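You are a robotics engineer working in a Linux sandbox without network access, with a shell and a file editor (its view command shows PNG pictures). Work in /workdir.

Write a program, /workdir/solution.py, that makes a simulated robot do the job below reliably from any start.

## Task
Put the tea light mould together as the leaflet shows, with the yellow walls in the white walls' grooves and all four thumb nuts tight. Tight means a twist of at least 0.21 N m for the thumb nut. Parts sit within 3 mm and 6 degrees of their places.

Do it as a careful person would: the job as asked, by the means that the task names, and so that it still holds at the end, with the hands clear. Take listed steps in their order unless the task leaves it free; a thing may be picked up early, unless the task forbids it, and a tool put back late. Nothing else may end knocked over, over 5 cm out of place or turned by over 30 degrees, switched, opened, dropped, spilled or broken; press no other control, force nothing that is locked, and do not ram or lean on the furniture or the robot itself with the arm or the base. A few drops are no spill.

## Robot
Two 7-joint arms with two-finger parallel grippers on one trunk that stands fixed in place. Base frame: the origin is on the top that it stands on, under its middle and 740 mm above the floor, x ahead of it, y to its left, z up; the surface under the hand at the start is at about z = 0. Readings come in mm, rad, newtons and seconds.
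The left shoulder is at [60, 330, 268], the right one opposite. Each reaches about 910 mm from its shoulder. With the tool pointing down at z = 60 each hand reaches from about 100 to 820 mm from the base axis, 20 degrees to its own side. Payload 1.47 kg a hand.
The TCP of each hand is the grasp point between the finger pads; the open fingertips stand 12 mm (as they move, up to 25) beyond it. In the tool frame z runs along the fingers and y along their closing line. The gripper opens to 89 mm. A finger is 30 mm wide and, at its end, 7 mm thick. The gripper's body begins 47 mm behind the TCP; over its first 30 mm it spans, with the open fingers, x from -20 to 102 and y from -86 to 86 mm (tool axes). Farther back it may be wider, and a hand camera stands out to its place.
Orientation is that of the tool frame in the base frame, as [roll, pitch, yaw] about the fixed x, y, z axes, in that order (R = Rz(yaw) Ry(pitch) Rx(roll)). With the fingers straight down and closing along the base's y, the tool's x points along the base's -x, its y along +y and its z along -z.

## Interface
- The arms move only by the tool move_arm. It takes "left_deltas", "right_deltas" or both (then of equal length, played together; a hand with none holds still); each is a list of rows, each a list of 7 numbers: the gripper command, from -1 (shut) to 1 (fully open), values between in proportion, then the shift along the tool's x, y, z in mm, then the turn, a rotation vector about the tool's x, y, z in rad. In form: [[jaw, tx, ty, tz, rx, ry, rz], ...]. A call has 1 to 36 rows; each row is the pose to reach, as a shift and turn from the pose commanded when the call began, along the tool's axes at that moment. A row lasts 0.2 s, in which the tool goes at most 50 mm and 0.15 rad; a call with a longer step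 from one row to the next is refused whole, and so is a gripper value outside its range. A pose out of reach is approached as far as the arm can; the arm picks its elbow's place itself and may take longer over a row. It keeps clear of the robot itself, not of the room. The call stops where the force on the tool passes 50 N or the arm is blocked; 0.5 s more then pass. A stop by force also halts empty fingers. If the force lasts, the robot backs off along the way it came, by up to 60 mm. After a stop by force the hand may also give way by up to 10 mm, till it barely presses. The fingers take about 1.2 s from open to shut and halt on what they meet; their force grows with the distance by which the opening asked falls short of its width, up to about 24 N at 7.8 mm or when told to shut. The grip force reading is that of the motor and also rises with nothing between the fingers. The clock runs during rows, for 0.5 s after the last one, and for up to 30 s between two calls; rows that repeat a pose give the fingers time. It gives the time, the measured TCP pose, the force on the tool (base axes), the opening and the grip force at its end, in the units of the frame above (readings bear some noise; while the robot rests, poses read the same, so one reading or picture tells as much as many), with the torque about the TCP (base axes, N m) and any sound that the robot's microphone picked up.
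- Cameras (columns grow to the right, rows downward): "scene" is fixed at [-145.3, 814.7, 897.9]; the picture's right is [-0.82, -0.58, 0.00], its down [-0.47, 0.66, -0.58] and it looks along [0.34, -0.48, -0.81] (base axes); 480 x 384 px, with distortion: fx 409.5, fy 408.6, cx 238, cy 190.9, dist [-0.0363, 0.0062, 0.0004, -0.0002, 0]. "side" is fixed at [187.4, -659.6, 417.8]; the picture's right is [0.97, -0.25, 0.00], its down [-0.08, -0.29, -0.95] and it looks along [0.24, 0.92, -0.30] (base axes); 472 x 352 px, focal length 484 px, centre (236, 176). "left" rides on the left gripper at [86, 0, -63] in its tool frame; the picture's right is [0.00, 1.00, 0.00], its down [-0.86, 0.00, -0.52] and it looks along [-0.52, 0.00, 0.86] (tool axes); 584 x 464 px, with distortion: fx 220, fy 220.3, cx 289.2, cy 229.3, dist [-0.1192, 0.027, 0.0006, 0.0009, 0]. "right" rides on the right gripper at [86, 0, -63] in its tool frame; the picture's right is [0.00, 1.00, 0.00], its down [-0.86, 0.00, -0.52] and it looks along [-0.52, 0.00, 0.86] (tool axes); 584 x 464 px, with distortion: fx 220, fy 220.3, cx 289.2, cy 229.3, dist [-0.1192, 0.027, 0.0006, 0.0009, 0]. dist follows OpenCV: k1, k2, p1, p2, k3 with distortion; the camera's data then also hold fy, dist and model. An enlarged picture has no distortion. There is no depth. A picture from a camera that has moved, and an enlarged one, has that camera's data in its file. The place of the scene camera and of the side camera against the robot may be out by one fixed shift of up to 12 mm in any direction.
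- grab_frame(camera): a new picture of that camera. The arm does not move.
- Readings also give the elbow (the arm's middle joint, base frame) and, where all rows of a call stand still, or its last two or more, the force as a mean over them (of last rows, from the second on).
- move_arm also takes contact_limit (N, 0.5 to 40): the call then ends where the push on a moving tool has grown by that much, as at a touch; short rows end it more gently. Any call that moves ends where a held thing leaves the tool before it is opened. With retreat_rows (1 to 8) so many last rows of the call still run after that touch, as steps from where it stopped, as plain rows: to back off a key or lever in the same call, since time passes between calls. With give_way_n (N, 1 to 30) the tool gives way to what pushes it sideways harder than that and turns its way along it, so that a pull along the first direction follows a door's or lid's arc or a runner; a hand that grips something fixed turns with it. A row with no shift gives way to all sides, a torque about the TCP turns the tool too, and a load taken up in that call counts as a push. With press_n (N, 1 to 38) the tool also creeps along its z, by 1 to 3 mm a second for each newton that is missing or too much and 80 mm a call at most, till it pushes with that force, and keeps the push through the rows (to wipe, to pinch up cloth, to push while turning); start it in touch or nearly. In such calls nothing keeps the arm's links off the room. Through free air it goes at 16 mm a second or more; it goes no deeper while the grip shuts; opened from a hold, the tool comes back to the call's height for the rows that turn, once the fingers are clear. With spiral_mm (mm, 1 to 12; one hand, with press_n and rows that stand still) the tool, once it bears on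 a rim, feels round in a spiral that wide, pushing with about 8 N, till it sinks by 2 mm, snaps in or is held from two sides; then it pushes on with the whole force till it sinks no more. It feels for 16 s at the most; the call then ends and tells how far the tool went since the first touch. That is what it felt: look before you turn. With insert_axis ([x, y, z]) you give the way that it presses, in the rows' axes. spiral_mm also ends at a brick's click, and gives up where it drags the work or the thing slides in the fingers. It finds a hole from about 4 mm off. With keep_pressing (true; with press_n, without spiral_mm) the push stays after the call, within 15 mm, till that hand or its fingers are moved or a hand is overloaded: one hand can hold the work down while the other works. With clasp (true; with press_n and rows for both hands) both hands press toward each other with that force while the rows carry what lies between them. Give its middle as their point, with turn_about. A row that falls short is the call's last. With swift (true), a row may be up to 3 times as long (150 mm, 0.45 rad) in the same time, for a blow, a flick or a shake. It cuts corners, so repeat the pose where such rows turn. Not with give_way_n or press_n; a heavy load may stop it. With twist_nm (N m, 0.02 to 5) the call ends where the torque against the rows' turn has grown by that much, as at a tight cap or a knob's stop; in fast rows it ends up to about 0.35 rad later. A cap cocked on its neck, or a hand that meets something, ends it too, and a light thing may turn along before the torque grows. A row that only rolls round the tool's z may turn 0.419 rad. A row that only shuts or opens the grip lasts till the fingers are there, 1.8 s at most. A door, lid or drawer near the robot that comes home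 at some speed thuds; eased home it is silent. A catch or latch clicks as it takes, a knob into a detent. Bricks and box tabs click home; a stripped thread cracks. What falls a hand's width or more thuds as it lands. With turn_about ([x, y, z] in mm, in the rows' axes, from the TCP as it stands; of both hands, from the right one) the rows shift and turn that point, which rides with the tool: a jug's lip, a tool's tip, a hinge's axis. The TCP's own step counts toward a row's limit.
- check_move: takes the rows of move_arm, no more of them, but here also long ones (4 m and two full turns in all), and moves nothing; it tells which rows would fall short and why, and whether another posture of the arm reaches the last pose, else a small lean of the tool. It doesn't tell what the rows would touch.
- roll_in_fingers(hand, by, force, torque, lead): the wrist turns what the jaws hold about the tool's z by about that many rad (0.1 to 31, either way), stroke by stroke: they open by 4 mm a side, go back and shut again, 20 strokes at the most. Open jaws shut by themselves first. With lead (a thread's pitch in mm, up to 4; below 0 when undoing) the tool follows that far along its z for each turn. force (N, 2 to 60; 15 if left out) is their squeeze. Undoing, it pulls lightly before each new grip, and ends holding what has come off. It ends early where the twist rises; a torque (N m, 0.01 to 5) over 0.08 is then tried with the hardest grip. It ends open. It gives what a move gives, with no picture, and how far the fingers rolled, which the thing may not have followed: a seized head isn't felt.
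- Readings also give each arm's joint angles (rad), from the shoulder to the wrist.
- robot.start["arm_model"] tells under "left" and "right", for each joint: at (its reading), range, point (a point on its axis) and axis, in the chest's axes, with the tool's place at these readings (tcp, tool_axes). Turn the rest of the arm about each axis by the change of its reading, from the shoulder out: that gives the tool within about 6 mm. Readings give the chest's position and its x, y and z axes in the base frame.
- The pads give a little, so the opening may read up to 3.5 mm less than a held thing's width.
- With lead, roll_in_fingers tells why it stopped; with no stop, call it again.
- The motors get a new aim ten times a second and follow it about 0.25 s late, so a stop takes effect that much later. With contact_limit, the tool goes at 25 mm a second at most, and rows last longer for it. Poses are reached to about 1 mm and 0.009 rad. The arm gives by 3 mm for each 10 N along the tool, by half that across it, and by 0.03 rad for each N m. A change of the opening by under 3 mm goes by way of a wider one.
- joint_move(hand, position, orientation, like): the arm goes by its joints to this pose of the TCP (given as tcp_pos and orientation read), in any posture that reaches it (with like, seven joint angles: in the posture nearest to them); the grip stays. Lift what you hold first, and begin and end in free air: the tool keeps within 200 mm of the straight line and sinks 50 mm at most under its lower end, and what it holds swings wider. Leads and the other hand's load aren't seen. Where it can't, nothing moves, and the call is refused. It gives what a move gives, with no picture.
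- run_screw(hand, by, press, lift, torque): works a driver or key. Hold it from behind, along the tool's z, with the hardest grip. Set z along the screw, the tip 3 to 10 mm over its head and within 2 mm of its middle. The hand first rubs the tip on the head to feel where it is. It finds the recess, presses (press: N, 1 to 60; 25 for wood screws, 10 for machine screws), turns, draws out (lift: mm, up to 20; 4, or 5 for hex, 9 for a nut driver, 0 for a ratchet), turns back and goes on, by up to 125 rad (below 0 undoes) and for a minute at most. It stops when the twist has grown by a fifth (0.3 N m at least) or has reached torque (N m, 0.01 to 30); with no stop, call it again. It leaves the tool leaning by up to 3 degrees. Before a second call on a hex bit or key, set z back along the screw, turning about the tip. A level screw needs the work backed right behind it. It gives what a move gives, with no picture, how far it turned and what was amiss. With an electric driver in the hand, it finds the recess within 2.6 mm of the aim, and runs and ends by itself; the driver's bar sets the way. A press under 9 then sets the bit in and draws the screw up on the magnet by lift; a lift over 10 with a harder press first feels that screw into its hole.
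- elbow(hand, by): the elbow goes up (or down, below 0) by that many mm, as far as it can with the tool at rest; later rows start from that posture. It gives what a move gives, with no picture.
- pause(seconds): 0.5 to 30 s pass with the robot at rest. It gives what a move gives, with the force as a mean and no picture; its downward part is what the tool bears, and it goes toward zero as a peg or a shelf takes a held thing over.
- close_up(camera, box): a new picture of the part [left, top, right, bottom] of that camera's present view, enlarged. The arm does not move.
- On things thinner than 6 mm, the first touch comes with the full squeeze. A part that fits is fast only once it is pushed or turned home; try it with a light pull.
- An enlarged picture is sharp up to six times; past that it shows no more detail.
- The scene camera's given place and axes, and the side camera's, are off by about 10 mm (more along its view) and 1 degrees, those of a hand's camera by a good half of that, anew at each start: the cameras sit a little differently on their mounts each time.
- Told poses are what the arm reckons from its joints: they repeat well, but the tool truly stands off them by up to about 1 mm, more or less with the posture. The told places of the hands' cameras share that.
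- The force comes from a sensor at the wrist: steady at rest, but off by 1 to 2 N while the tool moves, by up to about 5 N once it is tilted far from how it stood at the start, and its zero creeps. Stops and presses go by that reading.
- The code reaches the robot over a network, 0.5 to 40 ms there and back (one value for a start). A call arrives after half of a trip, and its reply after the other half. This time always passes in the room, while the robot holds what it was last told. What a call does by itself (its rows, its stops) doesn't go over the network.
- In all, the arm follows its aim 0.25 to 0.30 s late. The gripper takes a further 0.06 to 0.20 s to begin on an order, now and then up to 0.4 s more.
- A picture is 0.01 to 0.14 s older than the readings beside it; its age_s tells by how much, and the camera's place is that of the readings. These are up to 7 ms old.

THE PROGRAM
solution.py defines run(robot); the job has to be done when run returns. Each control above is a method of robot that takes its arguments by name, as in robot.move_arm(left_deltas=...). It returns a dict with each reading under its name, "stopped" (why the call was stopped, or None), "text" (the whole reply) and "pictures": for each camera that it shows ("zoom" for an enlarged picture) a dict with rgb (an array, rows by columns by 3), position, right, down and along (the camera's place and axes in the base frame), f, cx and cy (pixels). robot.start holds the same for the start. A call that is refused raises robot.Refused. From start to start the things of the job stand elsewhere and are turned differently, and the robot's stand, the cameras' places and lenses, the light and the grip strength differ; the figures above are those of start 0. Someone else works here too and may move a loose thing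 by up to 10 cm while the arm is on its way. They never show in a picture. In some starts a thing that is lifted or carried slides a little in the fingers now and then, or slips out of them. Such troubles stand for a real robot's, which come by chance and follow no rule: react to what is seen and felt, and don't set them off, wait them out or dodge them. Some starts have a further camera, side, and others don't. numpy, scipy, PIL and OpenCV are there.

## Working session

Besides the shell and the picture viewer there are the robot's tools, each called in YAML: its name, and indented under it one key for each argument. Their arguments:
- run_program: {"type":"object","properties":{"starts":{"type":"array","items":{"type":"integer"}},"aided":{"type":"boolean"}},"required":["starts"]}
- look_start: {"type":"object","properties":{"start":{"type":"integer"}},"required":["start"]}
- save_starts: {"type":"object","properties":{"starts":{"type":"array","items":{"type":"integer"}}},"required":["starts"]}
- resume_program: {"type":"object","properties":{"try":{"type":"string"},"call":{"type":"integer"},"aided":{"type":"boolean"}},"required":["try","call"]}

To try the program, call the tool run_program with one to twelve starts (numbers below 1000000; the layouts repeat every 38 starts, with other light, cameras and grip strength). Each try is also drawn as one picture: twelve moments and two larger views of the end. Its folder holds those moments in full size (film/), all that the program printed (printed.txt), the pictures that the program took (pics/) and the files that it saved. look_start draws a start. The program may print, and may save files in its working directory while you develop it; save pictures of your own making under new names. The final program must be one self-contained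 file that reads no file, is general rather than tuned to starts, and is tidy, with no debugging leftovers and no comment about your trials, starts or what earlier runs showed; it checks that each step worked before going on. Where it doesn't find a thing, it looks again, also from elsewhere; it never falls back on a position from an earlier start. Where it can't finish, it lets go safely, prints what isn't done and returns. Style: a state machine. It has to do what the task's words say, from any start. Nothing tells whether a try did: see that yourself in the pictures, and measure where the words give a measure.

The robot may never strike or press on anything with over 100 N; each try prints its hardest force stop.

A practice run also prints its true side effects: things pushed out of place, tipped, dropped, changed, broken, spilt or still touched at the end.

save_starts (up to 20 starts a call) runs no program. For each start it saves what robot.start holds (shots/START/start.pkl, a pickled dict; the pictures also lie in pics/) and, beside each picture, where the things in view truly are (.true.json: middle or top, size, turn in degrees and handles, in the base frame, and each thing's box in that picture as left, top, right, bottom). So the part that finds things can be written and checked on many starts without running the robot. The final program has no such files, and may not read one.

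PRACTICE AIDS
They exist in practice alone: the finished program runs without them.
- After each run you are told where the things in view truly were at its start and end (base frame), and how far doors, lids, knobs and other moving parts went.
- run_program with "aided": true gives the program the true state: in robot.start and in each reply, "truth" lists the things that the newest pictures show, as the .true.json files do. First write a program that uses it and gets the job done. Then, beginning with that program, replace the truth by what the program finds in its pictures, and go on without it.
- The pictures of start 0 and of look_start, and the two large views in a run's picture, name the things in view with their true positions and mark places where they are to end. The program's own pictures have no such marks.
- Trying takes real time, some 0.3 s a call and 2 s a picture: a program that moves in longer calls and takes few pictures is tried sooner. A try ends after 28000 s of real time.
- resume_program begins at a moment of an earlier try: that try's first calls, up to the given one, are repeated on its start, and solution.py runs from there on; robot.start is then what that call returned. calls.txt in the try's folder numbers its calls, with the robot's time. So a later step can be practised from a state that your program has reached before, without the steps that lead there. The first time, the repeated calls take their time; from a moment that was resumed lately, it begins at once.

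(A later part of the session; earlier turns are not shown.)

```bash
cd /workdir && cat src/d_world.py
```

```text
# ----------------------------------------------------------------------------
# What is where
# ----------------------------------------------------------------------------

TABLE_AREA = ((-80, -860), (760, 900))
LYING = (4, 4, 0.4, 0.002, 0.002, 0.04)
CALIBRATION_SPREAD = np.array([6, 6, 8, 0.01, 0.01, 0.01, 10, 10, 0.1, 0.001, 0.001, 0.02])   # camera, then plate
IN_SEAT = (1.5, 1.5, 1.5, 0.02, 0.02, 0.02)


class Floor:
    """Where the table's top is known to be, with nothing large and unknown standing on it."""

    CELL = 6.0

    def __init__(self):
        self.bare = False
        self.margins = None

    def add(self, views, things, covers):
        """Takes in what the views show; `covers` are the known things that are sure to stand on the table."""
        for view in views:
            top = TopMap([view], 0.0, NOT_TABLE, things, TABLE_AREA, self.CELL)
            self.bare = self.bare | (top.seen & (top.fill < 0.3))
        known = cv2.morphologyEx(self.bare.astype(np.uint8), cv2.MORPH_OPEN, np.ones((3, 3)))
        for shape, pose in covers:
            outline = (apply(pose, shape.corners)[:, :2] - TABLE_AREA[0]) / self.CELL
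            cv2.fillConvexPoly(known, cv2.convexHull(np.rint(outline).astype(np.int32)), 1)
        known = np.pad(known, 10)
        known = cv2.morphologyEx(known, cv2.MORPH_CLOSE, cv2.getStructuringElement(cv2.MORPH_ELLIPSE, (17, 17)))
        inside, outside = (cv2.distanceTransform(mask, cv2.DIST_L2, 5) for mask in (known, 1 - known))
        self.margins = self.CELL * (inside - outside)[10:-10, 10:-10]

    def extent(self):
        """How far the known part of the table goes ahead and to the left."""
        return np.percentile(np.argwhere(self.margins > 0), 99.8, axis=0)[::-1] * self.CELL + TABLE_AREA[0]

    def margin(self, points):
        """How far inside the known part of the table each point is (negative outside)."""
        cells = (np.array(points)[..., :2] - TABLE_AREA[0]) / self.CELL
        return sample(self.margins, cells.reshape(-1, *cells.shape[-2:])).reshape(cells.shape[:-1])


class Part:
    def __init__(self, kind, pose):
        self.kind, self.pose = kind, pose
        self.seat = None        # index into kind.seats, once it is on the mould
        self.on_plate = None    # its pose in the plate's frame there
        self.tight = False      # of a nut
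        self.doubted = False    # whether it may have left its seat

    @property
    def upright(self):
        return self.pose[2, 2] > 0.999

    def lay(self, pose):
        """Sets the pose; a wall or bar is the same either way up."""
        self.pose = pose if self.kind.round or pose[2, 2] > 0 else pose @ turned(Y_AXIS, math.pi)


class World:
    def __init__(self, hands):
        self.robot_parts = [(TRUNK, np.eye(4))] + [(ARM_BASE, shift(*h.shoulder[:2])) for h in hands]
        self.base_zones = [(BASE_ZONE, shift(*h.shoulder[:2])) for h in hands]
        self.scenery = []
        self.rest = []
        self.bounds = np.full(2, math.inf)      # ahead and to the left: walls may stand beyond
        self.floor = Floor()
        self.plate = None
        self.parts = []
        self.tumbled = set()    # the kinds of which a part may have come to lie any way up
        self.phantoms = []      # (kind, pose) of finds that a closer look did not bear out

    def things(self, *without):
        """Every known shape with its pose, but for the given parts or shapes."""
        things = self.robot_parts + self.scenery + self.rest + [(PLATE, self.plate)] * (self.plate is not None)
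        return ([(shape, pose) for shape, pose in things if shape not in without]
                + [(part.kind.shape, part.pose) for part in self.parts if part not in without])

    def clearance(self, movers, without=(), enough=20.0):
        things = self.things(*without) + self.base_zones
        to_walls = min((self.bounds - apply(pose, shape.corners)[:, :2]).min() for shape, pose in movers)
        return min(to_walls, *(separation(*mover, *thing, enough) for mover in movers for thing in things))

    def arm_clearance(self, balls, without=(), enough=20.0):
        """The clearance of an arm's links from the room and all in it; the robot itself minds the other arm."""
        room = min(enough + LINK_RADIUS, balls[:, 2].min(), (self.bounds - balls[:, :2]).min())
        for shape, pose in self.things(ARM_BASE, *without):
            near = np.linalg.norm(balls - apply(pose, shape.ball[0]), axis=1).min() < shape.ball[1] + room
            if near:
                room = min(room, shape.depth(pose, balls).min())
        return room - LINK_RADIUS

    def hidden_share(self, part, eye):
        """How much of a part the other things hide from an eye."""
        points = apply(part.pose, part.kind.edges[::max(1, len(part.kind.edges) // 24), :3])
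        return np.any([shape.hides(pose, eye, points) for shape, pose in self.things(part)], axis=0).mean()

    def loose(self, kind=None):
        return [p for p in self.parts if p.seat is None and kind in (None, p.kind)]

    def seated(self, kind=None):
        return [p for p in self.parts if p.seat is not None and kind in (None, p.kind)]

    def open_seats(self, kind):
        taken = [p.seat for p in self.seated(kind)]
        return [i for i in range(len(kind.seats)) if i not in taken]

    def due(self):
        """The kind of part that the leaflet's next step is about, or None when all is done."""
        for kind in LEAFLET_ORDER:
            if self.open_seats(kind) or kind is NUT and not all(nut.tight for nut in self.seated(NUT)):
                return kind
        return None

    def missing(self, kind):
        return len(kind.seats) - sum(p.kind is kind for p in self.parts)

    def forget(self, part):
        if part in self.parts:
            self.parts.remove(part)

    def lies_on_mould(self, part):
        points = apply(inverse(self.plate) @ part.pose, part.kind.shape.skin)
        return (np.abs(points[:, :2]) < (120, 62)).all(axis=1).any()

    def nearest_views(self, views, pose, count=2):
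        views = [v for v in views if v.sees(pose[None, :3, 3] + UP * 60, []).all()] or views
        return sorted(views, key=lambda v: gap(v.camera, pose))[:count]

    # --- the plate and the scenery ---

    def move_plate(self, pose):
        self.plate = pose
        for part in self.seated():
            part.pose = pose @ part.on_plate

    def on_plate(self, pose):
        """The seated parts with the poses that they have if the plate has this one."""
        return [(part.kind.shape, pose @ part.on_plate) for part in self.seated()]

    def mould(self):
        """The plate with all that is seated on it, as one shape."""
        shape = Shape().add(PLATE, np.eye(4))
        for part in self.seated():
            shape.add(part.kind.shape, part.on_plate)
        return shape

    def track_plate(self, views, pose, reach, height_spread=0.7):
        """Moves the plate to where the views show it, within reach of the pose.

        Returns False if they show that it is not there, and None if too little of it is in sight.
        """
        things, starts = self.things(PLATE, *self.seated()), [on_table(pose)]
        spread = (reach / 2.5, reach / 2.5, height_spread, 0.001, 0.001, reach / 350)
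        if reach > 4:
            starts.append(fit_pose(views, self.mould(), starts[0], spread, reach, things, only=COLOURED).pose)
        fine = np.minimum(spread, (1, 1, 0.7, 0.001, 0.001, 0.004))
        fit = max((fit_pose(views, PLATE, start, fine, 2.5, things + self.on_plate(start)) for start in starts),
                  key=lambda fit: fit.score)
        if fit.count < 25:
            return None
        if fit.support >= 0.6:
            self.move_plate(fit.pose)
        return fit.support >= 0.6

    def first_guess(self, hand, views):
        """The camera's mount and the plate's pose that best explain where each view by itself shows the plate."""
        plate, things, rim = on_table(self.plate), self.things(PLATE, *self.seated()), ring(110, MAT_TOP, 4)
        sightings = []
        for view in views:
            fit = fit_pose([view], self.mould(), plate, (16, 16, 0.1, 0.001, 0.001, 0.01), 45, things, only=COLOURED)
            fit = fit_pose([view], self.mould(), fit.pose, (4, 4, 7, 0.01, 0.01, 0.02), 12, things, only=COLOURED)
            if fit.support > 0.6:
                sightings.append((view, apply(inverse(view.camera) @ fit.pose, rim)))

        def misses(x):
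            mount, points = hand.mount @ nudge(x[:6]), apply(plate @ nudge(x[6:]), rim)
            return np.concatenate([x / CALIBRATION_SPREAD] + [
                (view.pixels(apply(inverse(view.tool @ mount), points)) - view.pixels(seen)).ravel()
                * seen[:, 2].mean() / view.focal[0] for view, seen in sightings])

        x = least_squares(misses, np.zeros(12), loss="soft_l1", x_scale=CALIBRATION_SPREAD, max_nfev=40).x
        return hand.mount @ nudge(x[:6]), plate @ nudge(x[6:])

    def calibrate(self, hand, views):
        """Fits the camera's place on the hand, and the plate, to views of it from all round."""
        mount, plate = self.first_guess(hand, views)
        things = self.things(PLATE, *self.seated())
        for reach, spread, shape, only in ((7, 0.5, self.mould(), COLOURED), (2, 0.4, PLATE, None)):
            fit = Fit(views, shape, lambda x, view: (view.tool @ mount @ nudge(x[:6]), plate @ nudge(x[6:])),
                      spread * CALIBRATION_SPREAD, reach, things + self.on_plate(plate) * (shape is PLATE), only)
            mount, plate = mount @ nudge(fit.parameters[:6]), plate @ nudge(fit.parameters[6:])
        if fit.support >= 0.75:
            hand.mount, hand.calibrated = mount, True
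            self.move_plate(plate)
        return hand.calibrated

    def find_plate(self, views):
        if self.plate is not None and self.track_plate(self.nearest_views(views, self.plate, 4), self.plate, 8):
            return True
        things = self.robot_parts + self.scenery
        pattern = Pattern.of_outline(rectangle(232, 112), BLUE, MAT_TOP)
        poses = TopMap(views, MAT_TOP, BLUE, things, TABLE_AREA, 3.0).matches(pattern, 3, 40)
        if self.seated(LONG_WALL):
            pattern = Pattern.of_outline(LONG_WALL.outline, PALE, WALL_TOP)
            walls = TopMap(views, WALL_TOP, PALE, things, TABLE_AREA).matches(pattern, 6, (60, 12))
            poses += [wall @ shift(y=side * STUD_Y) for wall in walls for side in (1, -1)]
        for pose in poses:
            if self.plate is not None and abs(wrap(yaw_of(pose) - yaw_of(self.plate))) > math.pi / 2:
                pose = pose @ turned(UP, math.pi)
            if self.track_plate(self.nearest_views(views, pose, 1), pose, 10, 8.0):
                self.move_plate(on_table(self.plate))
                return True
        return False

    def find_scenery(self, views):
        """The standing leaflets and the clock face, which the hands have to keep clear of."""
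        self.scenery = []
        foot = np.linspace(-200, 200, 15)
        ends = [(x, y) for x in (-6, 0, 6, 12) for y in (-226, 226)]
        leaflet = Pattern(PALE, 0.0, [(8, y) for y in foot], [(-8, y) for y in foot] + ends,
                          [(0, y) for y in foot], [(-1, 0)] * len(foot), np.arange(-24, 25) * 0.02)
        clock = Pattern.of_outline(polygon(110, 32), NOT_TABLE, 52.0)
        area = (TABLE_AREA[0], (660, TABLE_AREA[1][1]))
        for shape, pattern, count, spacing in 2 * [(LEAFLET, leaflet, 8, (12, 25))] + [(CLOCK, clock, 3, 30)]:
            top = TopMap(views, pattern.height, pattern.tint, self.things(), area, 3.0)
            fits = [fit_pose(self.nearest_views(views, pose), shape, pose, (6, 12, 1, 0.003, 0.003, 0.015), 20,
                             self.things()) for pose in top.matches(pattern, count, spacing)]
            fits = [fit for fit in fits if fit.support > 0.7 and fit.score > 0.45 and fit.count > 20
                    and all(separation(shape, fit.pose, *thing, 1.0) > 0 for thing in self.scenery)]
            if fits:
                self.scenery.append((shape, on_table(max(fits, key=lambda fit: fit.merit).pose)))

    def note_floor(self, views):
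        covers = [thing for thing in self.things() if thing[0] is not LEAFLET]
        self.floor.add(views, self.things(), covers)
        ahead, left = self.floor.extent()
        backs = [apply(pose, shape.corners)[:, 0].max() for shape, pose in self.scenery]
        self.bounds = np.array([max([ahead] + backs), left + 400])

    def tour(self, start):
        """Spots from which the whole table within reach is seen, the nearest to the start first."""
        left = self.floor.extent()[1]
        rows = np.linspace(-400, min(left - 100, 680), 5 if left > 600 else 4)
        return sorted((shift(x, y) for x in (170, 470) for y in rows), key=lambda spot: gap(spot, start))

    def note_rest(self):
        bars = [p for p in self.loose(BAR) if p.pose[2, 3] > REST_TOP]
        if not self.rest and len(bars) == 2 and gap(bars[0].pose, bars[1].pose) < 100:
            along = bars[1].pose[:2, 3] - bars[0].pose[:2, 3]
            self.rest = [(BAR_REST, upright(*(bars[0].pose[:2, 3] + along / 2), 0, math.atan2(along[0], -along[1])))]

    # --- the parts ---

    def fit_part(self, views, kind, pose, reach, part=None, free=False):
        """The fit of a part near the pose, or None where the pictures do not bear it out.

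        Unless it is free, the part keeps its height and tilt.
        """
        things = self.things(part)
        for may_flip in (kind in self.tumbled or not kind.round, False):
            if free:
                fit = fit_pose(views, kind.shape, pose, 4 * np.r_[1, 1, 1, turn_per_mm(kind)], reach, things, pose)
            else:
                fit = fit_pose(views, kind.shape, pose, LYING, reach, things)
                fit.pose = upright(*fit.pose[:2, 3], pose[2, 3], fit.parameters[5]) @ frame(pose[:3, :3])
            if not (may_flip and fit.support > 0.4 and lies_flipped(views, kind, fit.pose, things)):
                break
            pose = fit.pose @ kind.flip
            if not free:
                pose = raised(pose, kind.shape.bottom(fit.pose) - kind.shape.bottom(pose))
        share, _ = tint_share(views, kind, fit.pose, things)
        return fit if fit.support >= 0.6 and fit.count >= 14 and share >= 0.45 else None

    def standing_fits(self, views, kind, area, levels=None):
        """Fits of parts that stand the right way up at those levels, or else on the table or the rest."""
        fits = []
        for level in levels or [REST_TOP] * (kind is BAR) + [0.0]:
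            pattern = Pattern.of_outline(kind.outline, kind.tint, level + kind.height)
            top = TopMap(views, pattern.height, kind.tint, self.things(), area)
            for pose in top.matches(pattern, self.missing(kind) + 4, (kind.length * 0.6, kind.width * 0.6)):
                fits.append(self.fit_part(self.nearest_views(views, pose), kind,
                                          raised(pose, level + kind.height / 2), 6))
        return [fit for fit in fits if fit]

    def fallen_fits(self, views, kind, spot, hints):
        """Fits of parts that lie in any way; one that is all but level is made so."""
        fits = []
        for pose in hints + TintedSpace(views, kind.tint, self.things(), self.floor, spot).matches(kind, 14):
            fit = self.fit_part(views, kind, pose, 6, free=True)
            level = fit and self.fit_part(views, kind, levelled(kind, fit.pose), 3)
            if level and level.score > 0.93 * fit.score:
                level.merit, fit = max(level.merit, 1.05 * fit.merit), level
            fits.append(fit)
        return [fit for fit in fits if fit and (kind.shape.bottom(fit.pose) < 4
                                                or self.clearance([(kind.shape, fit.pose)]) < 4)]

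    def credible(self, kind, fit):
        """Whether a fit is good, and in a place where a part can be."""
        refuted = sum(k is kind and gap(pose, fit.pose) < 8 for k, pose in self.phantoms) > 1
        body = Shape().block(*np.outer(kind.size, (-0.33, 0.33)))
        room = min(self.clearance([(body, fit.pose)], [PLATE]), separation(body, fit.pose, PLATE_BODY, self.plate, 1))
        return (fit.support > 0.7 and fit.score > 0.44 and not refuted and kind.shape.bottom(fit.pose) > -3.5
                and self.floor.margin([fit.pose[:3, 3]])[0] > -20 and room > -1)

    def adopt(self, kind, fits):
        """Takes the best of the fits for the missing parts of that kind."""
        for fit in sorted(fits, key=lambda f: -f.merit):
            if self.missing(kind) and self.credible(kind, fit):
                self.parts.append(Part(kind, fit.pose))
                self.parts[-1].lay(fit.pose)
                self.note_seat(self.parts[-1])

    def note_seat(self, part):
        """Counts a part as seated if it lies in an open seat, or a nut if it is on a stud."""
        kind = part.kind
        for seat in self.open_seats(kind):
            for turn in kind.turns:
                place = kind.seats[seat] @ turned(UP, turn)
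                off = inverse(self.plate @ place) @ part.pose
                on_stud = kind is NUT and np.linalg.norm(off[:2, 3]) < 3 and -3 < off[2, 3] < 10 and off[2, 2] > 0.96
                in_seat = np.linalg.norm(off[:3, 3]) < 2.4 and np.linalg.norm(turn_of(off)) < 0.06 + 0.14 * kind.round
                if on_stud or in_seat:
                    part.seat, part.on_plate = seat, raised(place, np.clip(off[2, 3] - 1, 0, THREAD_LENGTH) * on_stud)
                    part.pose = self.plate @ part.on_plate
                    return

    def confirm(self, views, part):
        """True if the views show the part, False if they show that it is not so, else None."""
        things = self.things(part)
        share, sight = tint_share(views, part.kind, part.pose, things)
        if sight < 0.4:
            return None
        if part.seat is not None:
            fit = fit_pose(views, part.kind.shape, part.pose, IN_SEAT, 4, things)
            return bool(share > 0.4 and fit.support > 0.55 and np.linalg.norm(fit.parameters[:3]) < 2.8)
        fit = self.fit_part(views, part.kind, part.pose, 9, part)
        if fit:
            part.lay(fit.pose)
            return True
        return False if sight > 0.9 or share < 0.4 else None

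    def find_missing(self, views, spot):
        for kind in filter(self.missing, LEAFLET_ORDER):
            fits = self.standing_fits(views, kind, square_round(spot, 260))
            if kind in self.tumbled:
                if gap(self.plate, spot) < 260 and kind.tint in PLATE.tints:    # too like the mould to stand out
                    fits += self.standing_fits(views, kind, square_round(self.plate, 190), (WALL_TOP, STUD_TOP))
                seats = [self.plate @ kind.seats[seat] for seat in self.open_seats(kind)]
                hints = [fit.pose for fit in fits] + [seat for seat in seats if gap(seat, spot) < 260]
                fits = self.fallen_fits(views, kind, spot, hints)
            self.adopt(kind, fits)

    def take_in(self, views, spot):
        """Brings the surroundings of a spot up to date; returns the places of parts that were gone."""
        self.note_floor(views)
        self.find_missing(views, spot)
        exposed = [p for p in self.parts if (p.seat is None or p.doubted) and gap(p.pose, spot) < 190]
        gone = [part for part in exposed if self.confirm(views, part) is False]
        for part in exposed:
            part.doubted = False
        for part in gone:
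            self.forget(part)
            if self.tumbled or part.seat is not None:
                self.tumbled.add(part.kind)
        if gone:
            self.find_missing(views, spot)
        for part in gone:       # one that is nowhere else, while its tint shows in its seat, is still there
            if (self.missing(part.kind) and part.seat in self.open_seats(part.kind)
                    and tint_share(views, part.kind, part.pose, self.things())[0] > 0.5):
                self.parts.append(part)
        return [part.pose for part in gone]


def square_round(pose, half):
    return pose[:2, 3] - half, pose[:2, 3] + half


def levelled(kind, pose):
    """The nearest pose in which the part rests on a face (or its side), on the table if it is close to it."""
    up = pose[2, :3]
    axis = np.abs(up).argmax()
    own_up = unit(up * (1, 1, 0)) if kind.round and axis < 2 else np.eye(3)[axis] * np.sign(up[axis])
    pose = tilted(pose, pose[:3, :3] @ own_up, UP)
    bottom = kind.shape.bottom(pose)
    return raised(pose, -bottom) if abs(bottom) < 4 else pose
```

```bash
cd /workdir && cat src/e_hand.py; cat dev/build.py; cat dev/t_plan.py; cat dev/snap.py; cat dev/drop2.py
```

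```text
# ----------------------------------------------------------------------------
# An arm with its gripper and camera
# ----------------------------------------------------------------------------

FINGERS_DOWN = frame(np.diag([1.0, -1.0, -1.0]))
ROW_SHIFT, ROW_TURN, MAX_ROWS = 46.0, 0.138, 36
UPPER_ARM, FOREARM, ELBOW_OFFSET, WRIST_OFFSET, WRIST_BACK = 297.7, 351.2, 77.5, 76.0, 247.0
LINK_RADIUS = 56.0
OWN_BASE = 230.0, (205, 150, 120, 120)      # its height; how far off it wrist, body, TCP and camera work freely
OTHER_BASE = 340.0, (222, 170, 145, 145)
FOLDED = 135.0              # a stretch below which the elbow has to be swung aside
USUAL_POSTURE = [0.0, 0.0, 0.0, 1.9, 0.0, 1.5, 0.0]
STROKE, LEAST_ROLL = 2.62, -2.77    # how far the wrist rolls at a time to turn a nut, and where it stops


def tool_pose(x, y, z, yaw, lean=0.0):
    """Fingers down with the camera toward `yaw`; a positive lean swings them toward the camera."""
    return upright(x, y, z, yaw) @ FINGERS_DOWN @ nudge((0, 0, 0, 0, lean, 0))


def heading(tool):
    """The yaw of a tool pose, taken from its closing line."""
    return math.atan2(tool[0, 1], -tool[1, 1])


def slant(tool):
    """The sine of the angle between the fingers and the vertical."""
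    return math.hypot(*tool[:2, 2])


def between(a, b, part):
    step = inverse(a) @ b
    return a @ nudge(np.r_[step[:3, 3], turn_of(step)] * part)


def eased(count):
    """Fractions of a way for about that many rows, with half steps at both ends."""
    steps = np.r_[0.5, np.ones(count - 1), 0.5] if count > 1 else np.ones(1)
    return np.cumsum(steps) / steps.sum()


def link_balls(elbow, wrist, hinge):
    """The middles of balls that cover the forearm and the wrist."""
    return np.vstack([np.linspace(wrist, elbow, 5)[1:], wrist + 48 * hinge, wrist - 48 * hinge])


class Hand:
    def __init__(self, robot, name):
        self.robot, self.name = robot, name
        model, picture = robot.start["arm_model"][name], robot.start["pictures"][name]
        self.model, self.chest = model, shift(*robot.start["chest position"])
        self.shoulder = apply(self.chest, model["point"][0])
        self.side = math.copysign(1, self.shoulder[1])
        self.roll_sign = -math.copysign(1, np.dot(model["axis"][6], np.array(model["tool_axes"])[:, 2]))
        self.read(robot.start)
        self.aim = self.tool
        self.came_by = []       # the ends of the last way travelled, the later first
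        self.among_things, self.may_change_posture = False, True
        self.jaw = 2 * self.opening / FULL_OPENING - 1
        self.lens = Lens(picture)
        self.told_mount = inverse(self.tool) @ camera_pose(picture)
        self.mount, self.calibrated = self.told_mount, False
        self.table_colour = View(picture, self).table_colour()

    def read(self, reply):
        turn = Rotation.from_euler("xyz", reply[self.name + "_orientation"]).as_matrix()
        self.tool = frame(turn, reply[self.name + "_tcp_pos"])
        self.opening = reply[self.name + "_width"]
        self.force = np.array(reply[self.name + "_force"])
        self.elbow = np.array(reply[self.name + "_elbow"])
        self.joints = reply[self.name + "_joint angles"]

    def set_opening(self, opening):
        """Sets the opening that the next rows ask for."""
        self.jaw = float(np.clip(2 * opening / FULL_OPENING - 1, -1, 1))

    # --- reach ---

    def bearing(self, tool):
        return math.atan2(tool[1, 3] - self.shoulder[1], tool[0, 3] - self.shoulder[0])

    def roll(self, tool):
        """The tool's yaw against the arm's bearing: about the angle of the last joint."""
        return wrap(heading(tool) - self.bearing(tool))

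    def present_roll(self):
        joint = self.roll_sign * self.joints[6]
        return joint + wrap(self.roll(self.aim) - joint)

    @property
    def wrist_backward(self):
        return self.joints[5] < 0 and self.may_change_posture

    def stretch(self, tool):
        """How far the wrist is from the shoulder at a tool pose."""
        wrist = tool[:3, 3] - WRIST_BACK * tool[:3, 2] - self.shoulder
        along = wrist @ tool[:3, 2]
        return math.hypot(math.sqrt(max(wrist @ wrist - along ** 2, 0.0)) - WRIST_OFFSET, along)

    def stretch_strain(self, tool):
        """0 where the wrist is easy to place, more near the arm's limits, infinite beyond them."""
        stretch = self.stretch(tool)
        points, lack = apply(tool, [(0, 0, -210), (0, 0, -60), (0, 0, 0), self.mount[:3, 3]]), 0.0
        for side, height, wanted in ((1, *OWN_BASE), (-1, *OTHER_BASE)):
            away = points - (self.shoulder[0], side * self.shoulder[1], height)
            away[:, 2] = np.maximum(away[:, 2], 0)
            lack = max(lack, *(wanted - np.linalg.norm(away, axis=1)))
        if lack > 52 or not 100 < stretch < 643 or abs(self.bearing(tool)) > 2.6:
            return math.inf
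        return max(0, stretch - 560) / 12 + max(lack / 3.5, (160 - stretch) / 8)

    def strain(self, tool):
        roll = abs(self.roll(tool))
        return self.stretch_strain(tool) + (max(0, roll - 2.5) * 6 if roll < 3.0 else math.inf)

    def highest_elbow(self, wrist):
        span = np.linalg.norm(wrist - self.shoulder)
        way = (wrist - self.shoulder) / span
        along = min(max((span ** 2 + UPPER_ARM ** 2 - FOREARM ** 2) / (2 * span), -UPPER_ARM), UPPER_ARM)
        return self.shoulder + along * way + math.sqrt(UPPER_ARM ** 2 - along ** 2) * square_to(way, UP)

    def links(self, tool):
        """Where the forearm and the wrist are expected at a tool pose, with the elbow up."""
        axis = tool[:3, 2]
        wrist = bend = tool[:3, 3] - WRIST_BACK * axis
        for _ in range(2):
            elbow = self.highest_elbow(wrist)
            back = unit(elbow - wrist + ELBOW_OFFSET * square_to(unit(elbow - wrist), elbow - self.shoulder))
            wrist = bend + WRIST_OFFSET * square_to(axis, back)
        balls = link_balls(elbow, wrist, square_to(axis, cross(axis, back)))
        side = unit(cross(UP, bend - self.shoulder))
        if abs(axis @ side) < 0.45 and cross(back, axis) @ side > -0.3:     # the wrist may bend backward here
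            balls = np.vstack([balls, link_balls(elbow, bend - WRIST_OFFSET * square_to(axis, UP), side)])
        return balls

    def present_joints(self):
        """A point on each joint's axis, and the axis."""
        pose, points, axes = self.chest, [], []
        for point, axis, change in zip(self.model["point"], self.model["axis"],
                                       np.subtract(self.joints, self.model["at"])):
            points.append(apply(pose, point))
            axes.append(pose[:3, :3] @ axis)
            pose = pose @ shift(*point) @ turned(np.array(axis), change) @ inverse(shift(*point))
        return points, axes

    def present_links(self):
        points, axes = self.present_joints()
        return link_balls(points[3], points[4], axes[5])

    def sweep(self, start, start_roll, goal, lift=0.0, round_shoulder=False):
        """Poses from start to goal that turn the tool the way round that the last joint allows."""
        ends = [start, goal]
        leans = [upright(0, 0, 0, -heading(t)) @ frame(t[:3, :3]) for t in ends]
        radii = [np.linalg.norm(t[:2, 3] - self.shoulder[:2]) for t in ends]

        def pose_at(part):
            mix = np.array([1 - part, part])
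            place = shift(*mix @ [t[:3, 3] for t in ends])
            if round_shoulder:
                bearing = mix @ [self.bearing(t) for t in ends]
                place[:2, 3] = self.shoulder[:2] + mix @ radii * np.array([math.cos(bearing), math.sin(bearing)])
            place[2, 3] += lift * min(1.0, 4 * part, 4 * (1 - part))
            yaw = self.bearing(place) + mix @ (start_roll, self.roll(goal))
            return place @ upright(0, 0, 0, yaw) @ between(*leans, part)

        parts = np.linspace(0, 1, 41)
        fine = [pose_at(part) for part in parts]
        steps = [inverse(a) @ b for a, b in zip(fine, fine[1:])]
        rows = np.r_[0, np.cumsum([max(np.linalg.norm(s[:3, 3]) / ROW_SHIFT, np.linalg.norm(turn_of(s)) / ROW_TURN,
                                       1e-6) for s in steps])]
        return [pose_at(np.interp(part * rows[-1], rows, parts)) for part in eased(math.ceil(rows[-1]))]

    def rows(self, poses, start=None):
        rows, back, turn = [], inverse(self.aim if start is None else start), np.zeros(3)
        for pose in poses:
            step = back @ pose
            options = [turn_of(step) + k * 2 * math.pi * unit(turn_of(step)) for k in (0, -1, 1)]
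            turn = min(options, key=lambda option: np.linalg.norm(option - turn))
            rows.append([self.jaw, *map(float, step[:3, 3]), *map(float, turn)])
        return rows

    def can_follow(self, poses):
        try:
            reply = self.robot.check_move(**{self.name + "_deltas": self.rows(poses)})
        except self.robot.Refused:
            return False
        return "fall short" not in reply["text"]

    # --- motion ---

    def follow(self, poses, **options):
        """Goes through the poses; returns why the robot stopped, or None."""
        for first in range(0, len(poses), MAX_ROWS):
            leg = poses[first:first + MAX_ROWS]
            reply = self.robot.move_arm(**{self.name + "_deltas": self.rows(leg)}, **options)
            self.update(reply, leg[-1])
            if reply["stopped"]:
                return reply["stopped"]
        return None

    def update(self, reply, asked=None):
        """Keeps `aim`, the pose that the robot was last commanded, in step with the readings."""
        self.read(reply)
        unloaded = self.tool
        if np.linalg.norm(self.force) > 5:
            unloaded = self.tool @ shift(*-(self.force @ self.tool[:3, :3]) * (0.15, 0.15, 0.3))
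        miss = None if asked is None or reply["stopped"] else inverse(asked) @ unloaded
        if miss is not None and np.linalg.norm(miss[:3, 3]) < 2.5 and np.linalg.norm(turn_of(miss)) < 0.02:
            self.aim = between(asked, unloaded, 0.25)
        else:
            self.aim = unloaded

    def line(self, goal, step=ROW_SHIFT, hold=0, **options):
        way = inverse(self.aim) @ goal
        count = math.ceil(max(np.linalg.norm(way[:3, 3]) / step, np.linalg.norm(turn_of(way)) / ROW_TURN, 1e-6))
        return self.follow([between(self.aim, goal, part) for part in eased(count)] + [goal] * hold, **options)

    def raise_elbow(self, tolerance):
        lack = self.highest_elbow(self.present_joints()[0][4])[2] - self.elbow[2]
        if lack > tolerance:
            self.update(self.robot.elbow(hand=self.name, by=float(lack)), self.aim)

    def swing_elbow_aside(self):
        """Lowers the elbow from its highest place, which it can only do on the side where the arm folds tightest."""
        if self.joints[2] > -0.25:
            self.raise_elbow(0)
            self.update(self.robot.elbow(hand=self.name, by=-75.0), self.aim)

    def take_usual_posture(self):
        """Keeps the tool's pose, but with the joints near the middle of their ranges; a refusal is final."""
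        self.may_change_posture = False
        orientation = Rotation.from_matrix(self.aim[:3, :3]).as_euler("xyz")
        reply = self.robot.joint_move(hand=self.name, position=self.aim[:3, 3].tolist(),
                                      orientation=orientation.tolist(), like=USUAL_POSTURE)
        self.update(reply, self.aim)
        self.may_change_posture = self.joints[5] > 0
        return reply["stopped"]

    def grip(self, opening):
        self.set_opening(opening)
        self.follow([self.aim])

    def press(self, force, **options):
        """Pushes straight down with that force; returns why the robot stopped, or None."""
        reply = self.robot.move_arm(**{self.name + "_deltas": self.rows([self.aim] * 4)}, press_n=force,
                                    insert_axis=(-UP @ self.aim[:3, :3]).tolist(), **options)
        self.update(reply)
        return reply["stopped"]

    def screw(self, by, torque, lead):
        """Rolls what is between the fingers; returns the angle, and the reason if something stopped it."""
        reply = self.robot.roll_in_fingers(hand=self.name, by=by, torque=torque, lead=lead)
        self.update(reply)
        self.set_opening(self.opening)
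        return reply["fingers rolled"], reply["stopped"]

    def turn_to(self, attitude, rise=0.0):
        """Turns the tool on the spot, the way round that the last joint allows."""
        goal = frame(attitude[:3, :3], self.aim[:3, 3] + rise * UP)
        return self.follow(self.sweep(self.aim, self.present_roll(), goal) + [goal])

    def pause(self, seconds=0.5):
        self.update(self.robot.pause(seconds=seconds), self.aim)

    # --- pictures ---

    def picture(self):
        return View(self.robot.grab_frame(camera=self.name)["pictures"][self.name], self)

    def close_up(self, shape, pose, margin):
        """An enlarged picture of the place where the shape is expected."""
        points = apply(inverse(self.tool @ self.mount) @ pose, shape.skin)
        points = points[self.lens.shows(points)]
        if not len(points):
            return self.picture()
        pixels = self.lens.pixels(points)
        pad = margin * self.lens.focal[0] / np.median(points[:, 2])
        low, high = pixels.min(axis=0) - pad, pixels.max(axis=0) + pad
        half = np.maximum((high - low) / 2, self.lens.size / 12)
        box = np.r_[np.maximum((low + high) / 2 - half, 0), np.minimum((low + high) / 2 + half, self.lens.size)]
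        return View(self.robot.close_up(camera=self.name, box=box.tolist())["pictures"]["zoom"], self)
import glob,sys
def source(dev=True):
    s=''.join(open(f).read() for f in sorted(glob.glob('/workdir/src/*.py')))
    return s
if __name__=='__main__':
    s=source()
    for extra in sys.argv[1:]: s+='\n\n'+open(extra).read()
    open('/workdir/solution.py','w').write(s)
    compile(s,'solution.py','exec'); print(len(s.splitlines()),'lines')
import sys,time; sys.path.insert(0,'/workdir/dev')
from common import *; from S import *
class R:
    def check_move(s,**k): return {'text':'ok'}
    Refused=Exception
def true_job(s):
    r=R(); r.start=start(s); job=Job(r); w=job.world; job.make_way_for=lambda h:None
    for t in truth(s):
        if t['name'] in NAMES: w.parts.append(Part(NAMES[t['name']],true_pose(t)))
        elif t['name']=='mould plate': w.plate=true_pose(t)
        elif 'leaflet' in t['name']: w.scenery.append((LEAFLET,upright(*t['centre'][:2],0,math.radians(t['yaw']+90))@shift(x=-96)))
        elif t['name']=='resin clock face': w.scenery.append((CLOCK,shift(*t['centre'][:2])))
    w.note_rest(); job.hands[0].calibrated=True
    x,y=np.meshgrid(np.arange(-80,760,6.),np.arange(-860,900,6.)); ymax=max(apply(p.pose,p.kind.shape.corners)[:,1].max() for p in w.parts)+20
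    w.floor.margins=np.minimum(np.minimum(x+60,690-x),np.minimum(ymax-y,y+600)).astype(np.float32)
    w.bounds=np.array([max([690]+[apply(p,s.corners)[:,0].max() for s,p in w.scenery]),ymax+400.]); return job
def lean(t): return math.atan2(t[2,0],-t[2,2])
def play(job,limit=17,stop=None):
    w=job.world; out=[]
    for _ in range(limit):
        kind=next((k for k in LEAFLET_ORDER if w.open_seats(k)),None)
        if kind is None or stop and stop(): break
        plan=next(filter(None,map(job.best,job.options(kind))),None)
        if plan is None:
            out.append(f"NONE:{kind.name}{[p.pose[:2,3].round() for p in w.loose(kind)]}"); break
        part=plan.part; plan.hand.calibrated=True
        s=f"{plan.hand.name[0]}{plan.cost:.0f}"+(f"/{lean(plan.pick.tool):.2f}" if abs(lean(plan.pick.tool))>.1 else '')
        if plan.place.seat is None:
            part.lay(levelled(part.kind,w.plate@plan.target)); s=f'[{part.kind.name.split()[-2+(part.kind.round or part.kind is BAR)]} {s}>{lean(plan.place.tool):.2f} w{plan.width:.0f} at{part.pose[0,3]:.0f},{part.pose[1,3]:.0f}]'
        else: part.seat=plan.place.seat; part.on_plate=plan.target; part.pose=w.plate@part.on_plate; part.tight=True
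        out.append(s)
    return ' '.join(out)
if __name__=='__main__':
  for s in map(int,sys.argv[1:]):
    t0=time.time(); job=true_job(s); w=job.world
    room=min(job.world.clearance([(gripper(42),w.plate@seat@turned(UP,t)@seating_holds(NUT)[0].tool)],w.parts+[PLATE],60) for seat in NUT.seats for t in NUT.turns)
    print(s,play(job),f'roll-room {room:.0f} {time.time()-t0:.0f}s',flush=True)
"""Snapshots of a run, rebuilt with the present source.  snap.py RUN:START n1,n2,a-b [cols width] draws them."""
import sys,pickle,types,functools; sys.path.insert(0,'/workdir/dev')
import replay,S; from S import *; from mont import mont
@functools.lru_cache(maxsize=2)
def data(RUN):
    num,st=RUN.split(':'); f=open(f'/workdir/runs/{int(num):03d}_start{st}/snap.pkl','rb'); out={}
    while True:
        try: d=pickle.load(f); out[d['n']]=d
        except (EOFError,pickle.UnpicklingError): break
    return replay.load(RUN),out
def job_at(RUN,n):
    calls,sn=data(RUN); d=sn[n]; job=Job(replay.Player(calls)); w=job.world; w.plate=d['plate']
    w.scenery=[(getattr(S,a),b) for a,b in d['scenery']]; w.rest=[(getattr(S,a),b) for a,b in d['rest']]
    for k,pose,seat,on in d['parts']:
        p=Part(getattr(S,k),pose); p.seat,p.on_plate=seat,on; w.parts.append(p)
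    for m in sorted(sn):
        e=sn[m]; h=job.hands[e['hand']=='right']
        if m<=n: h.mount,h.calibrated=e['mount'],e['cal']
    job.part=None if d['part'] is None else w.parts[d['part']]; job.hand=job.hands[d['hand']=='right']; job.d=d
    return job
def view(RUN,n,job=None):
    calls,sn=data(RUN); d=sn[n]; job=job or job_at(RUN,n); h=job.hands[d['hand']=='right']
    for m in range(n,-1,-1):
        if isinstance(calls[m][2],dict) and h.name+'_tcp_pos' in calls[m][2] and calls[m][0] not in('grab_frame','close_up'): h.read(calls[m][2]); break
    rep=replay.decode(calls[n][2]); pic=rep['pictures'].get('zoom') or rep['pictures'][h.name]
    v=View(pic,h); v.n=n; return v
def state(d): return [s for s in d['stack'] if s in 'survey search approach grasp set_down align verify reconsider calibrate'.split()][0]
def picture(v,things,label='',hide=True):
    im=draw(v,[(sh,p,(0,0,255)) for sh,p in things if len(sh._samples)],1.5)
    cv2.putText(im,f'{v.n} {label}',(5,25),0,.9,(255,255,0),2); return im
def crop(v,im,pose,mm=60,k=1.5):
    q=apply(inverse(v.camera),pose[None,:3,3]); u=(v.pixels(q)[0]+.5)*k; r=int(mm*v.focal[0]/q[0,2]*k)
    return cv2.resize(cv2.getRectSubPix(im,(2*r,2*r),tuple(map(float,u))),(400,400),interpolation=cv2.INTER_CUBIC)
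def numbers(txt,sn):
    out=[]
    for t in txt.split(','):
        a,_,b=t.partition('-'); out+=[n for n in sorted(sn) if int(a)<=n<=int(b or a)]
    return out
if __name__=='__main__':
    RUN=sys.argv[1]; ims=[]
    for n in numbers(sys.argv[2],data(RUN)[1]):
        j=job_at(RUN,n); ims.append(picture(view(RUN,n,j),j.world.things(),state(j.d)))
    mont(ims,'/workdir/tmp/a.png',int(sys.argv[3]) if len(sys.argv)>3 else 2,int(sys.argv[4]) if len(sys.argv)>4 else 700)
# ---- development: the program lets parts fall over the mould by itself, to practise the recovery ----
_rng=np.random.default_rng(int(abs(_t2.time()*1000)+__import__('os').getpid())%2**31)
_UNSCREW=_rng.random()<0.4
_todo=[BAR]+[[LONG_WALL,SHORT_WALL,NUT,CORE,BAR][i] for i in _rng.choice(5,1,p=[.35,.25,.2,.1,.1])]
_skip={k:int(_rng.integers(0,2)) for k in LEAFLET_ORDER}
_al=Job.align
def _align(s):
    kind=s.plan.part.kind; h=s.plan.hand
    if kind not in _todo or len(s.world.seated(kind))<_skip[kind]: return _al(s)
    _todo.remove(kind)
    s.move(h.line(s.plan.over(s.goal_tool())))
    s.move(h.line(shift(*_rng.normal(size=2)*9)@s.goal_tool(s.entry_height()+_rng.uniform(6,28)),step=20))
    h.grip(s.plan.width+14); h.grip(0)
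    _log(f'INJECTED drop of {kind.name} at {h.tool[:3,3].round()}')
    raise Setback('the held thing left the tool (practice)')
_align.__name__='align'
Job.align=_align
_sc=Hand.screw
def _screw(s,*a):
    z=s.tool[2,3]; r=_sc(s,*a); _log('roll',a,round(z,1),'->',s.tool[:3,3].round(1),s.opening,r); return r
Hand.screw=_screw
```

```bash
cd /workdir && cat dev/ed.py dev/S.py dev/mkresume.py dev/rec.py dev/loose.py dev/abort.py | head -150; python3 dev/tr.py 37:80 | tail -40
```

```text
def sub(p,a,b,n=1):
    p='/workdir/src/'+p if not p.startswith('/') else p
    s=open(p).read(); assert a in s,(p,a); open(p,'w').write(s.replace(a,b) if n==0 else s.replace(a,b,n))
def between(p,a,b,new):
    p='/workdir/src/'+p if not p.startswith('/') else p
    s=open(p).read(); i=s.index(a); j=s.index(b,i) if b else len(s); open(p,'w').write(s[:i]+new+s[j:])
"""loads src/*.py as one module"""
import glob
for _f in sorted(glob.glob('/workdir/src/*.py')):
    exec(compile(open(_f).read(),_f,'exec'),globals())
NAMES={'mould core':CORE,'long mould wall':LONG_WALL,'short mould wall':SHORT_WALL,'clamp bar':BAR,'thumb nut':NUT}
def true_pose(t):
    k=NAMES.get(t['name']); yaw=math.radians(t['yaw'])
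    if k in (SHORT_WALL,BAR): yaw+=math.pi/2
    z=t['foot_top_z'][0]+k.height/2 if k else 0
    return upright(t['centre'][0],t['centre'][1],z,yaw)
def draw(view,items,k=1.5,hidden=()):
    im=cv2.resize(np.ascontiguousarray(np.clip(view.rgb,0,255).astype(np.uint8)[:,:,::-1]),None,fx=k,fy=k,interpolation=cv2.INTER_CUBIC)
    cam=view.camera
    for shape,pose,col in items:
        if len(shape._samples): pts=shape.visible_edges(pose,cam[:3,3],view.blockers(hidden))[0]
        else: pts=shape.skin
        q=apply(inverse(cam)@pose,pts); q=q[view.shows(q)]
        for u,v in (view.pixels(q)+.5)*k-.5: cv2.circle(im,(int(round(u*16)),int(round(v*16))),14,col,-1,cv2.LINE_AA,4)
    return im
np.set_printoptions(precision=2,suppress=True,linewidth=170)
"""mkresume.py RUN:START call  -> dev/_state.py : job state at the first state boundary at or after that call (OWN source)."""
import sys,os,io,glob,pickle,base64,zlib,types; sys.path.insert(0,'/workdir/dev')
import replay
RUN,at=sys.argv[1],int(sys.argv[2]); num,st=RUN.split(':')
src=open(glob.glob(f'/workdir/runs/{int(num):03d}_start{st}/solution.py')[0]).read()
i=src.index('# ---- development recorder'); j=src.index("print(_tb.format_exc()[-900:])")+len("print(_tb.format_exc()[-900:])")
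m=types.ModuleType('M'); sys.modules['M']=m; ns=m.__dict__; exec(src[:i]+src[j:],ns)
P=replay.Player(replay.load(RUN)); Job=ns['Job']
class Got(BaseException): pass
names=[n for n in ('survey','choose','approach','grasp','carry','align','insert','tighten','release','verify','recover','finish','set_down','inspect','search') if hasattr(Job,n)]
def wrapf(n,f):
    def g(s):
        if P.n>=at: raise Got(s,n)
        return f(s)
    g.__name__=n; return g
for n in names: setattr(Job,n,wrapf(n,getattr(Job,n)))
try: ns['run'](P)
except Got as e: job,state=e.args
class Pk(pickle.Pickler):
    def persistent_id(s,o):
        if o is P: return 'robot'
        if isinstance(o,(ns['Shape'],ns['Kind'])):
            for k,v in ns.items():
                if v is o: return k
            for k,v in ns.items():
                if getattr(v,'shape',None) is o: return k+'.shape'
            return 'None'
        if isinstance(o,ns['View']): return 'None'
f=io.BytesIO(); Pk(f).dump(job.__dict__)
open('/workdir/dev/_state.py','w').write(f'''# ---- resume hook ----
import pickle as _p2, io as _io, base64 as _b, zlib as _z
_STATE={base64.b64encode(zlib.compress(f.getvalue()))!r}
def _init(s,robot):
    class U(_p2.Unpickler):
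        def persistent_load(u,k): return robot if k=='robot' else eval(k,globals())
        def find_class(u,mod,n): return globals()[n] if mod=='M' else super().find_class(mod,n)
    s.__dict__.update(U(_io.BytesIO(_z.decompress(_b.b64decode(_STATE)))).load())
    s._first=True
    if '_patch' in globals(): _patch(s)
Job.__init__=_init
_sv=Job.survey
def _survey(s):
    if s._first:
        s._first=False; return s.{state}
    return _sv(s)
_survey.__name__='survey'
Job.survey=_survey
''')
print('resume at call',P.n,'state',state,len(f.getvalue()))
# ---- development recorder (not part of the final program) ----
import pickle as _pk, time as _tm, traceback as _tb
class _Rec:
    def __init__(s,robot):
        s._r=robot; s.start=robot.start; s.Refused=robot.Refused; s._f=open('rec.pkl','wb'); s._dump(('start',{},robot.start)); s.n=0
    def _dump(s,item):
        name,kw,rep=item
        if isinstance(rep,dict) and rep.get('pictures'):
            rep=dict(rep,pictures={k:dict(p,rgb=cv2.imencode('.png',p['rgb'])[1]) for k,p in rep['pictures'].items()})
        _pk.dump((name,kw,rep),s._f); s._f.flush()
    def __getattr__(s,name):
        def call(**kw):
            s.n+=1
            try: rep=getattr(s._r,name)(**kw)
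            except s.Refused as e:
                s._dump((name,kw,str(e))); raise
            s._dump((name,kw,rep)); return rep
        return call
_run=run
def run(robot):
    try: _run(_Rec(robot))
    except Exception: print(_tb.format_exc()[-900:])
# ---- development: nuts are only set on ----
def tighten(s):
    s.holding=False; s.plan.hand.among_things=True
    s.plan.hand.screw(3,0.3,1.0)
    if globals().get('_UNSCREW',0) and not getattr(s,'_undone',0):
        s._undone=1; return s.unscrew
    s.plan.part.tight=True; s.plan.part.on_plate=raised(s.plan.part.on_plate,-0.5)
    return s.release
Job.tighten=tighten
# ---- development: give up early ----
_LIMIT=globals().get('_LIMIT',1500)
MAX_SETBACKS=9
_ch=Job.choose
def _choose(s):
    if Hand.t>_LIMIT:
        print('ABORT by time'); return None
    return _ch(s)
_choose.__name__='choose'
Job.choose=_choose
n84 t107 cpu0.0 insert -> release h 0.2
n88 t113 cpu0.7 choose left L(335,433,20) -> 0 [369. 273.  66.] cost 3.3 lean 0.00 open 36
n110 t133 cpu0.0 insert -> release h 0.3
n114 t141 cpu0.2 choose left L(160,543,20) -> 1 [293. 273.  66.] cost 3.5 lean 0.00 open 36
INJECTED drop of L at [290. 270. 142.]
n135 t163 cpu8.9 search -> choose C#1(331,239,29) C#0(331,307,29) L#0(369,273,40) missing [0, 1, 0, 0, 0] scenery 3 rest 1
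n152 t180 cpu9.2 search -> choose  missing [0, 1, 0, 0, 0] scenery 3 rest 1
n169 t205 cpu8.0 search -> choose  missing [0, 1, 0, 0, 0] scenery 3 rest 1
n186 t231 cpu8.4 search -> choose  missing [0, 1, 0, 0, 0] scenery 3 rest 1
n203 t256 cpu9.2 search -> choose L(247,271,18 up [-0.01  0.89  0.45]) missing [0, 0, 0, 0, 0] scenery 3 rest 1
n220 t282 cpu9.6 choose left N(197,174,8) -> None [381. 521.  28.] cost 5.3 lean -0.13 open 43
n243 t325 cpu3.0 choose -> rethink
n243 t325 cpu0.0 rethink -> survey
n243 t325 cpu4.3 survey -> choose N(380,520,7) missing [0, 1, 0, 0, 0] scenery 3 rest 1
n259 t342 cpu9.8 search -> choose L(247,271,18 up [-0.    0.89  0.45]) missing [0, 0, 0, 0, 0] scenery 3 rest 1
n276 t365 cpu3.4 choose -> rethink
n276 t365 cpu0.0 rethink -> survey
n276 t365 cpu4.3 survey -> choose  missing [0, 1, 0, 0, 0] scenery 3 rest 1
n292 t394 cpu9.2 search -> choose  missing [0, 1, 0, 0, 0] scenery 3 rest 1
n309 t418 cpu6.5 search -> choose  missing [0, 1, 0, 0, 0] scenery 3 rest 1
n326 t446 cpu3.9 search -> choose  missing [0, 1, 0, 0, 0] scenery 3 rest 1
n339 t465 cpu5.7 search -> choose  missing [0, 1, 0, 0, 0] scenery 3 rest 1
n356 t486 cpu6.7 search -> choose  missing [0, 1, 0, 0, 0] scenery 3 rest 1
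n373 t509 cpu9.4 search -> choose  missing [0, 1, 0, 0, 0] scenery 3 rest 1
n390 t533 cpu9.1 search -> choose  missing [0, 1, 0, 0, 0] scenery 3 rest 1
n407 t559 cpu8.4 search -> choose  missing [0, 1, 0, 0, 0] scenery 3 rest 1
n424 t585 cpu9.5 search -> choose  missing [0, 1, 0, 0, 0] scenery 3 rest 1
n441 t610 cpu6.6 search -> choose  missing [0, 1, 0, 0, 0] scenery 3 rest 1
n458 t637 cpu6.5 search -> choose  missing [0, 1, 0, 0, 0] scenery 3 rest 1
n475 t660 cpu0.0 choose -> rethink
n475 t660 cpu0.0 rethink -> survey
n475 t660 cpu4.1 survey -> choose  missing [0, 1, 0, 0, 0] scenery 3 rest 1
n491 t680 cpu6.1 search -> choose  missing [0, 1, 0, 0, 0] scenery 3 rest 1
n508 t703 cpu4.1 search -> choose  missing [0, 1, 0, 0, 0] scenery 3 rest 1
n521 t722 cpu6.1 search -> choose  missing [0, 1, 0, 0, 0] scenery 3 rest 1
n538 t743 cpu6.5 search -> choose  missing [0, 1, 0, 0, 0] scenery 3 rest 1
n555 t766 cpu8.2 search -> choose L(247,271,18 up [-0.    0.89  0.45]) missing [0, 0, 0, 0, 0] scenery 3 rest 1
n572 t790 cpu2.6 choose -> rethink
n572 t790 cpu0.0 rethink -> finish
n572 t790 cpu0.1 finish -> None
```

```bash
cd /workdir && python3 dev/snap.py 37:80 215-245 4 400 && ls runs/037_start80 runs/037_start80/film
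```

```text
runs/037_start80:
calls.txt
film
film.png
pics
printed.txt
rec.pkl
snap.pkl
solution.py
trace.txt

runs/037_start80/film:
00_0s.png
01_28s.png
02_80s.png
03_102s.png
04_128s.png
05_167s.png
06_239s.png
07_316s.png
08_398s.png
09_503s.png
10_702s.png
11_807s.png
```

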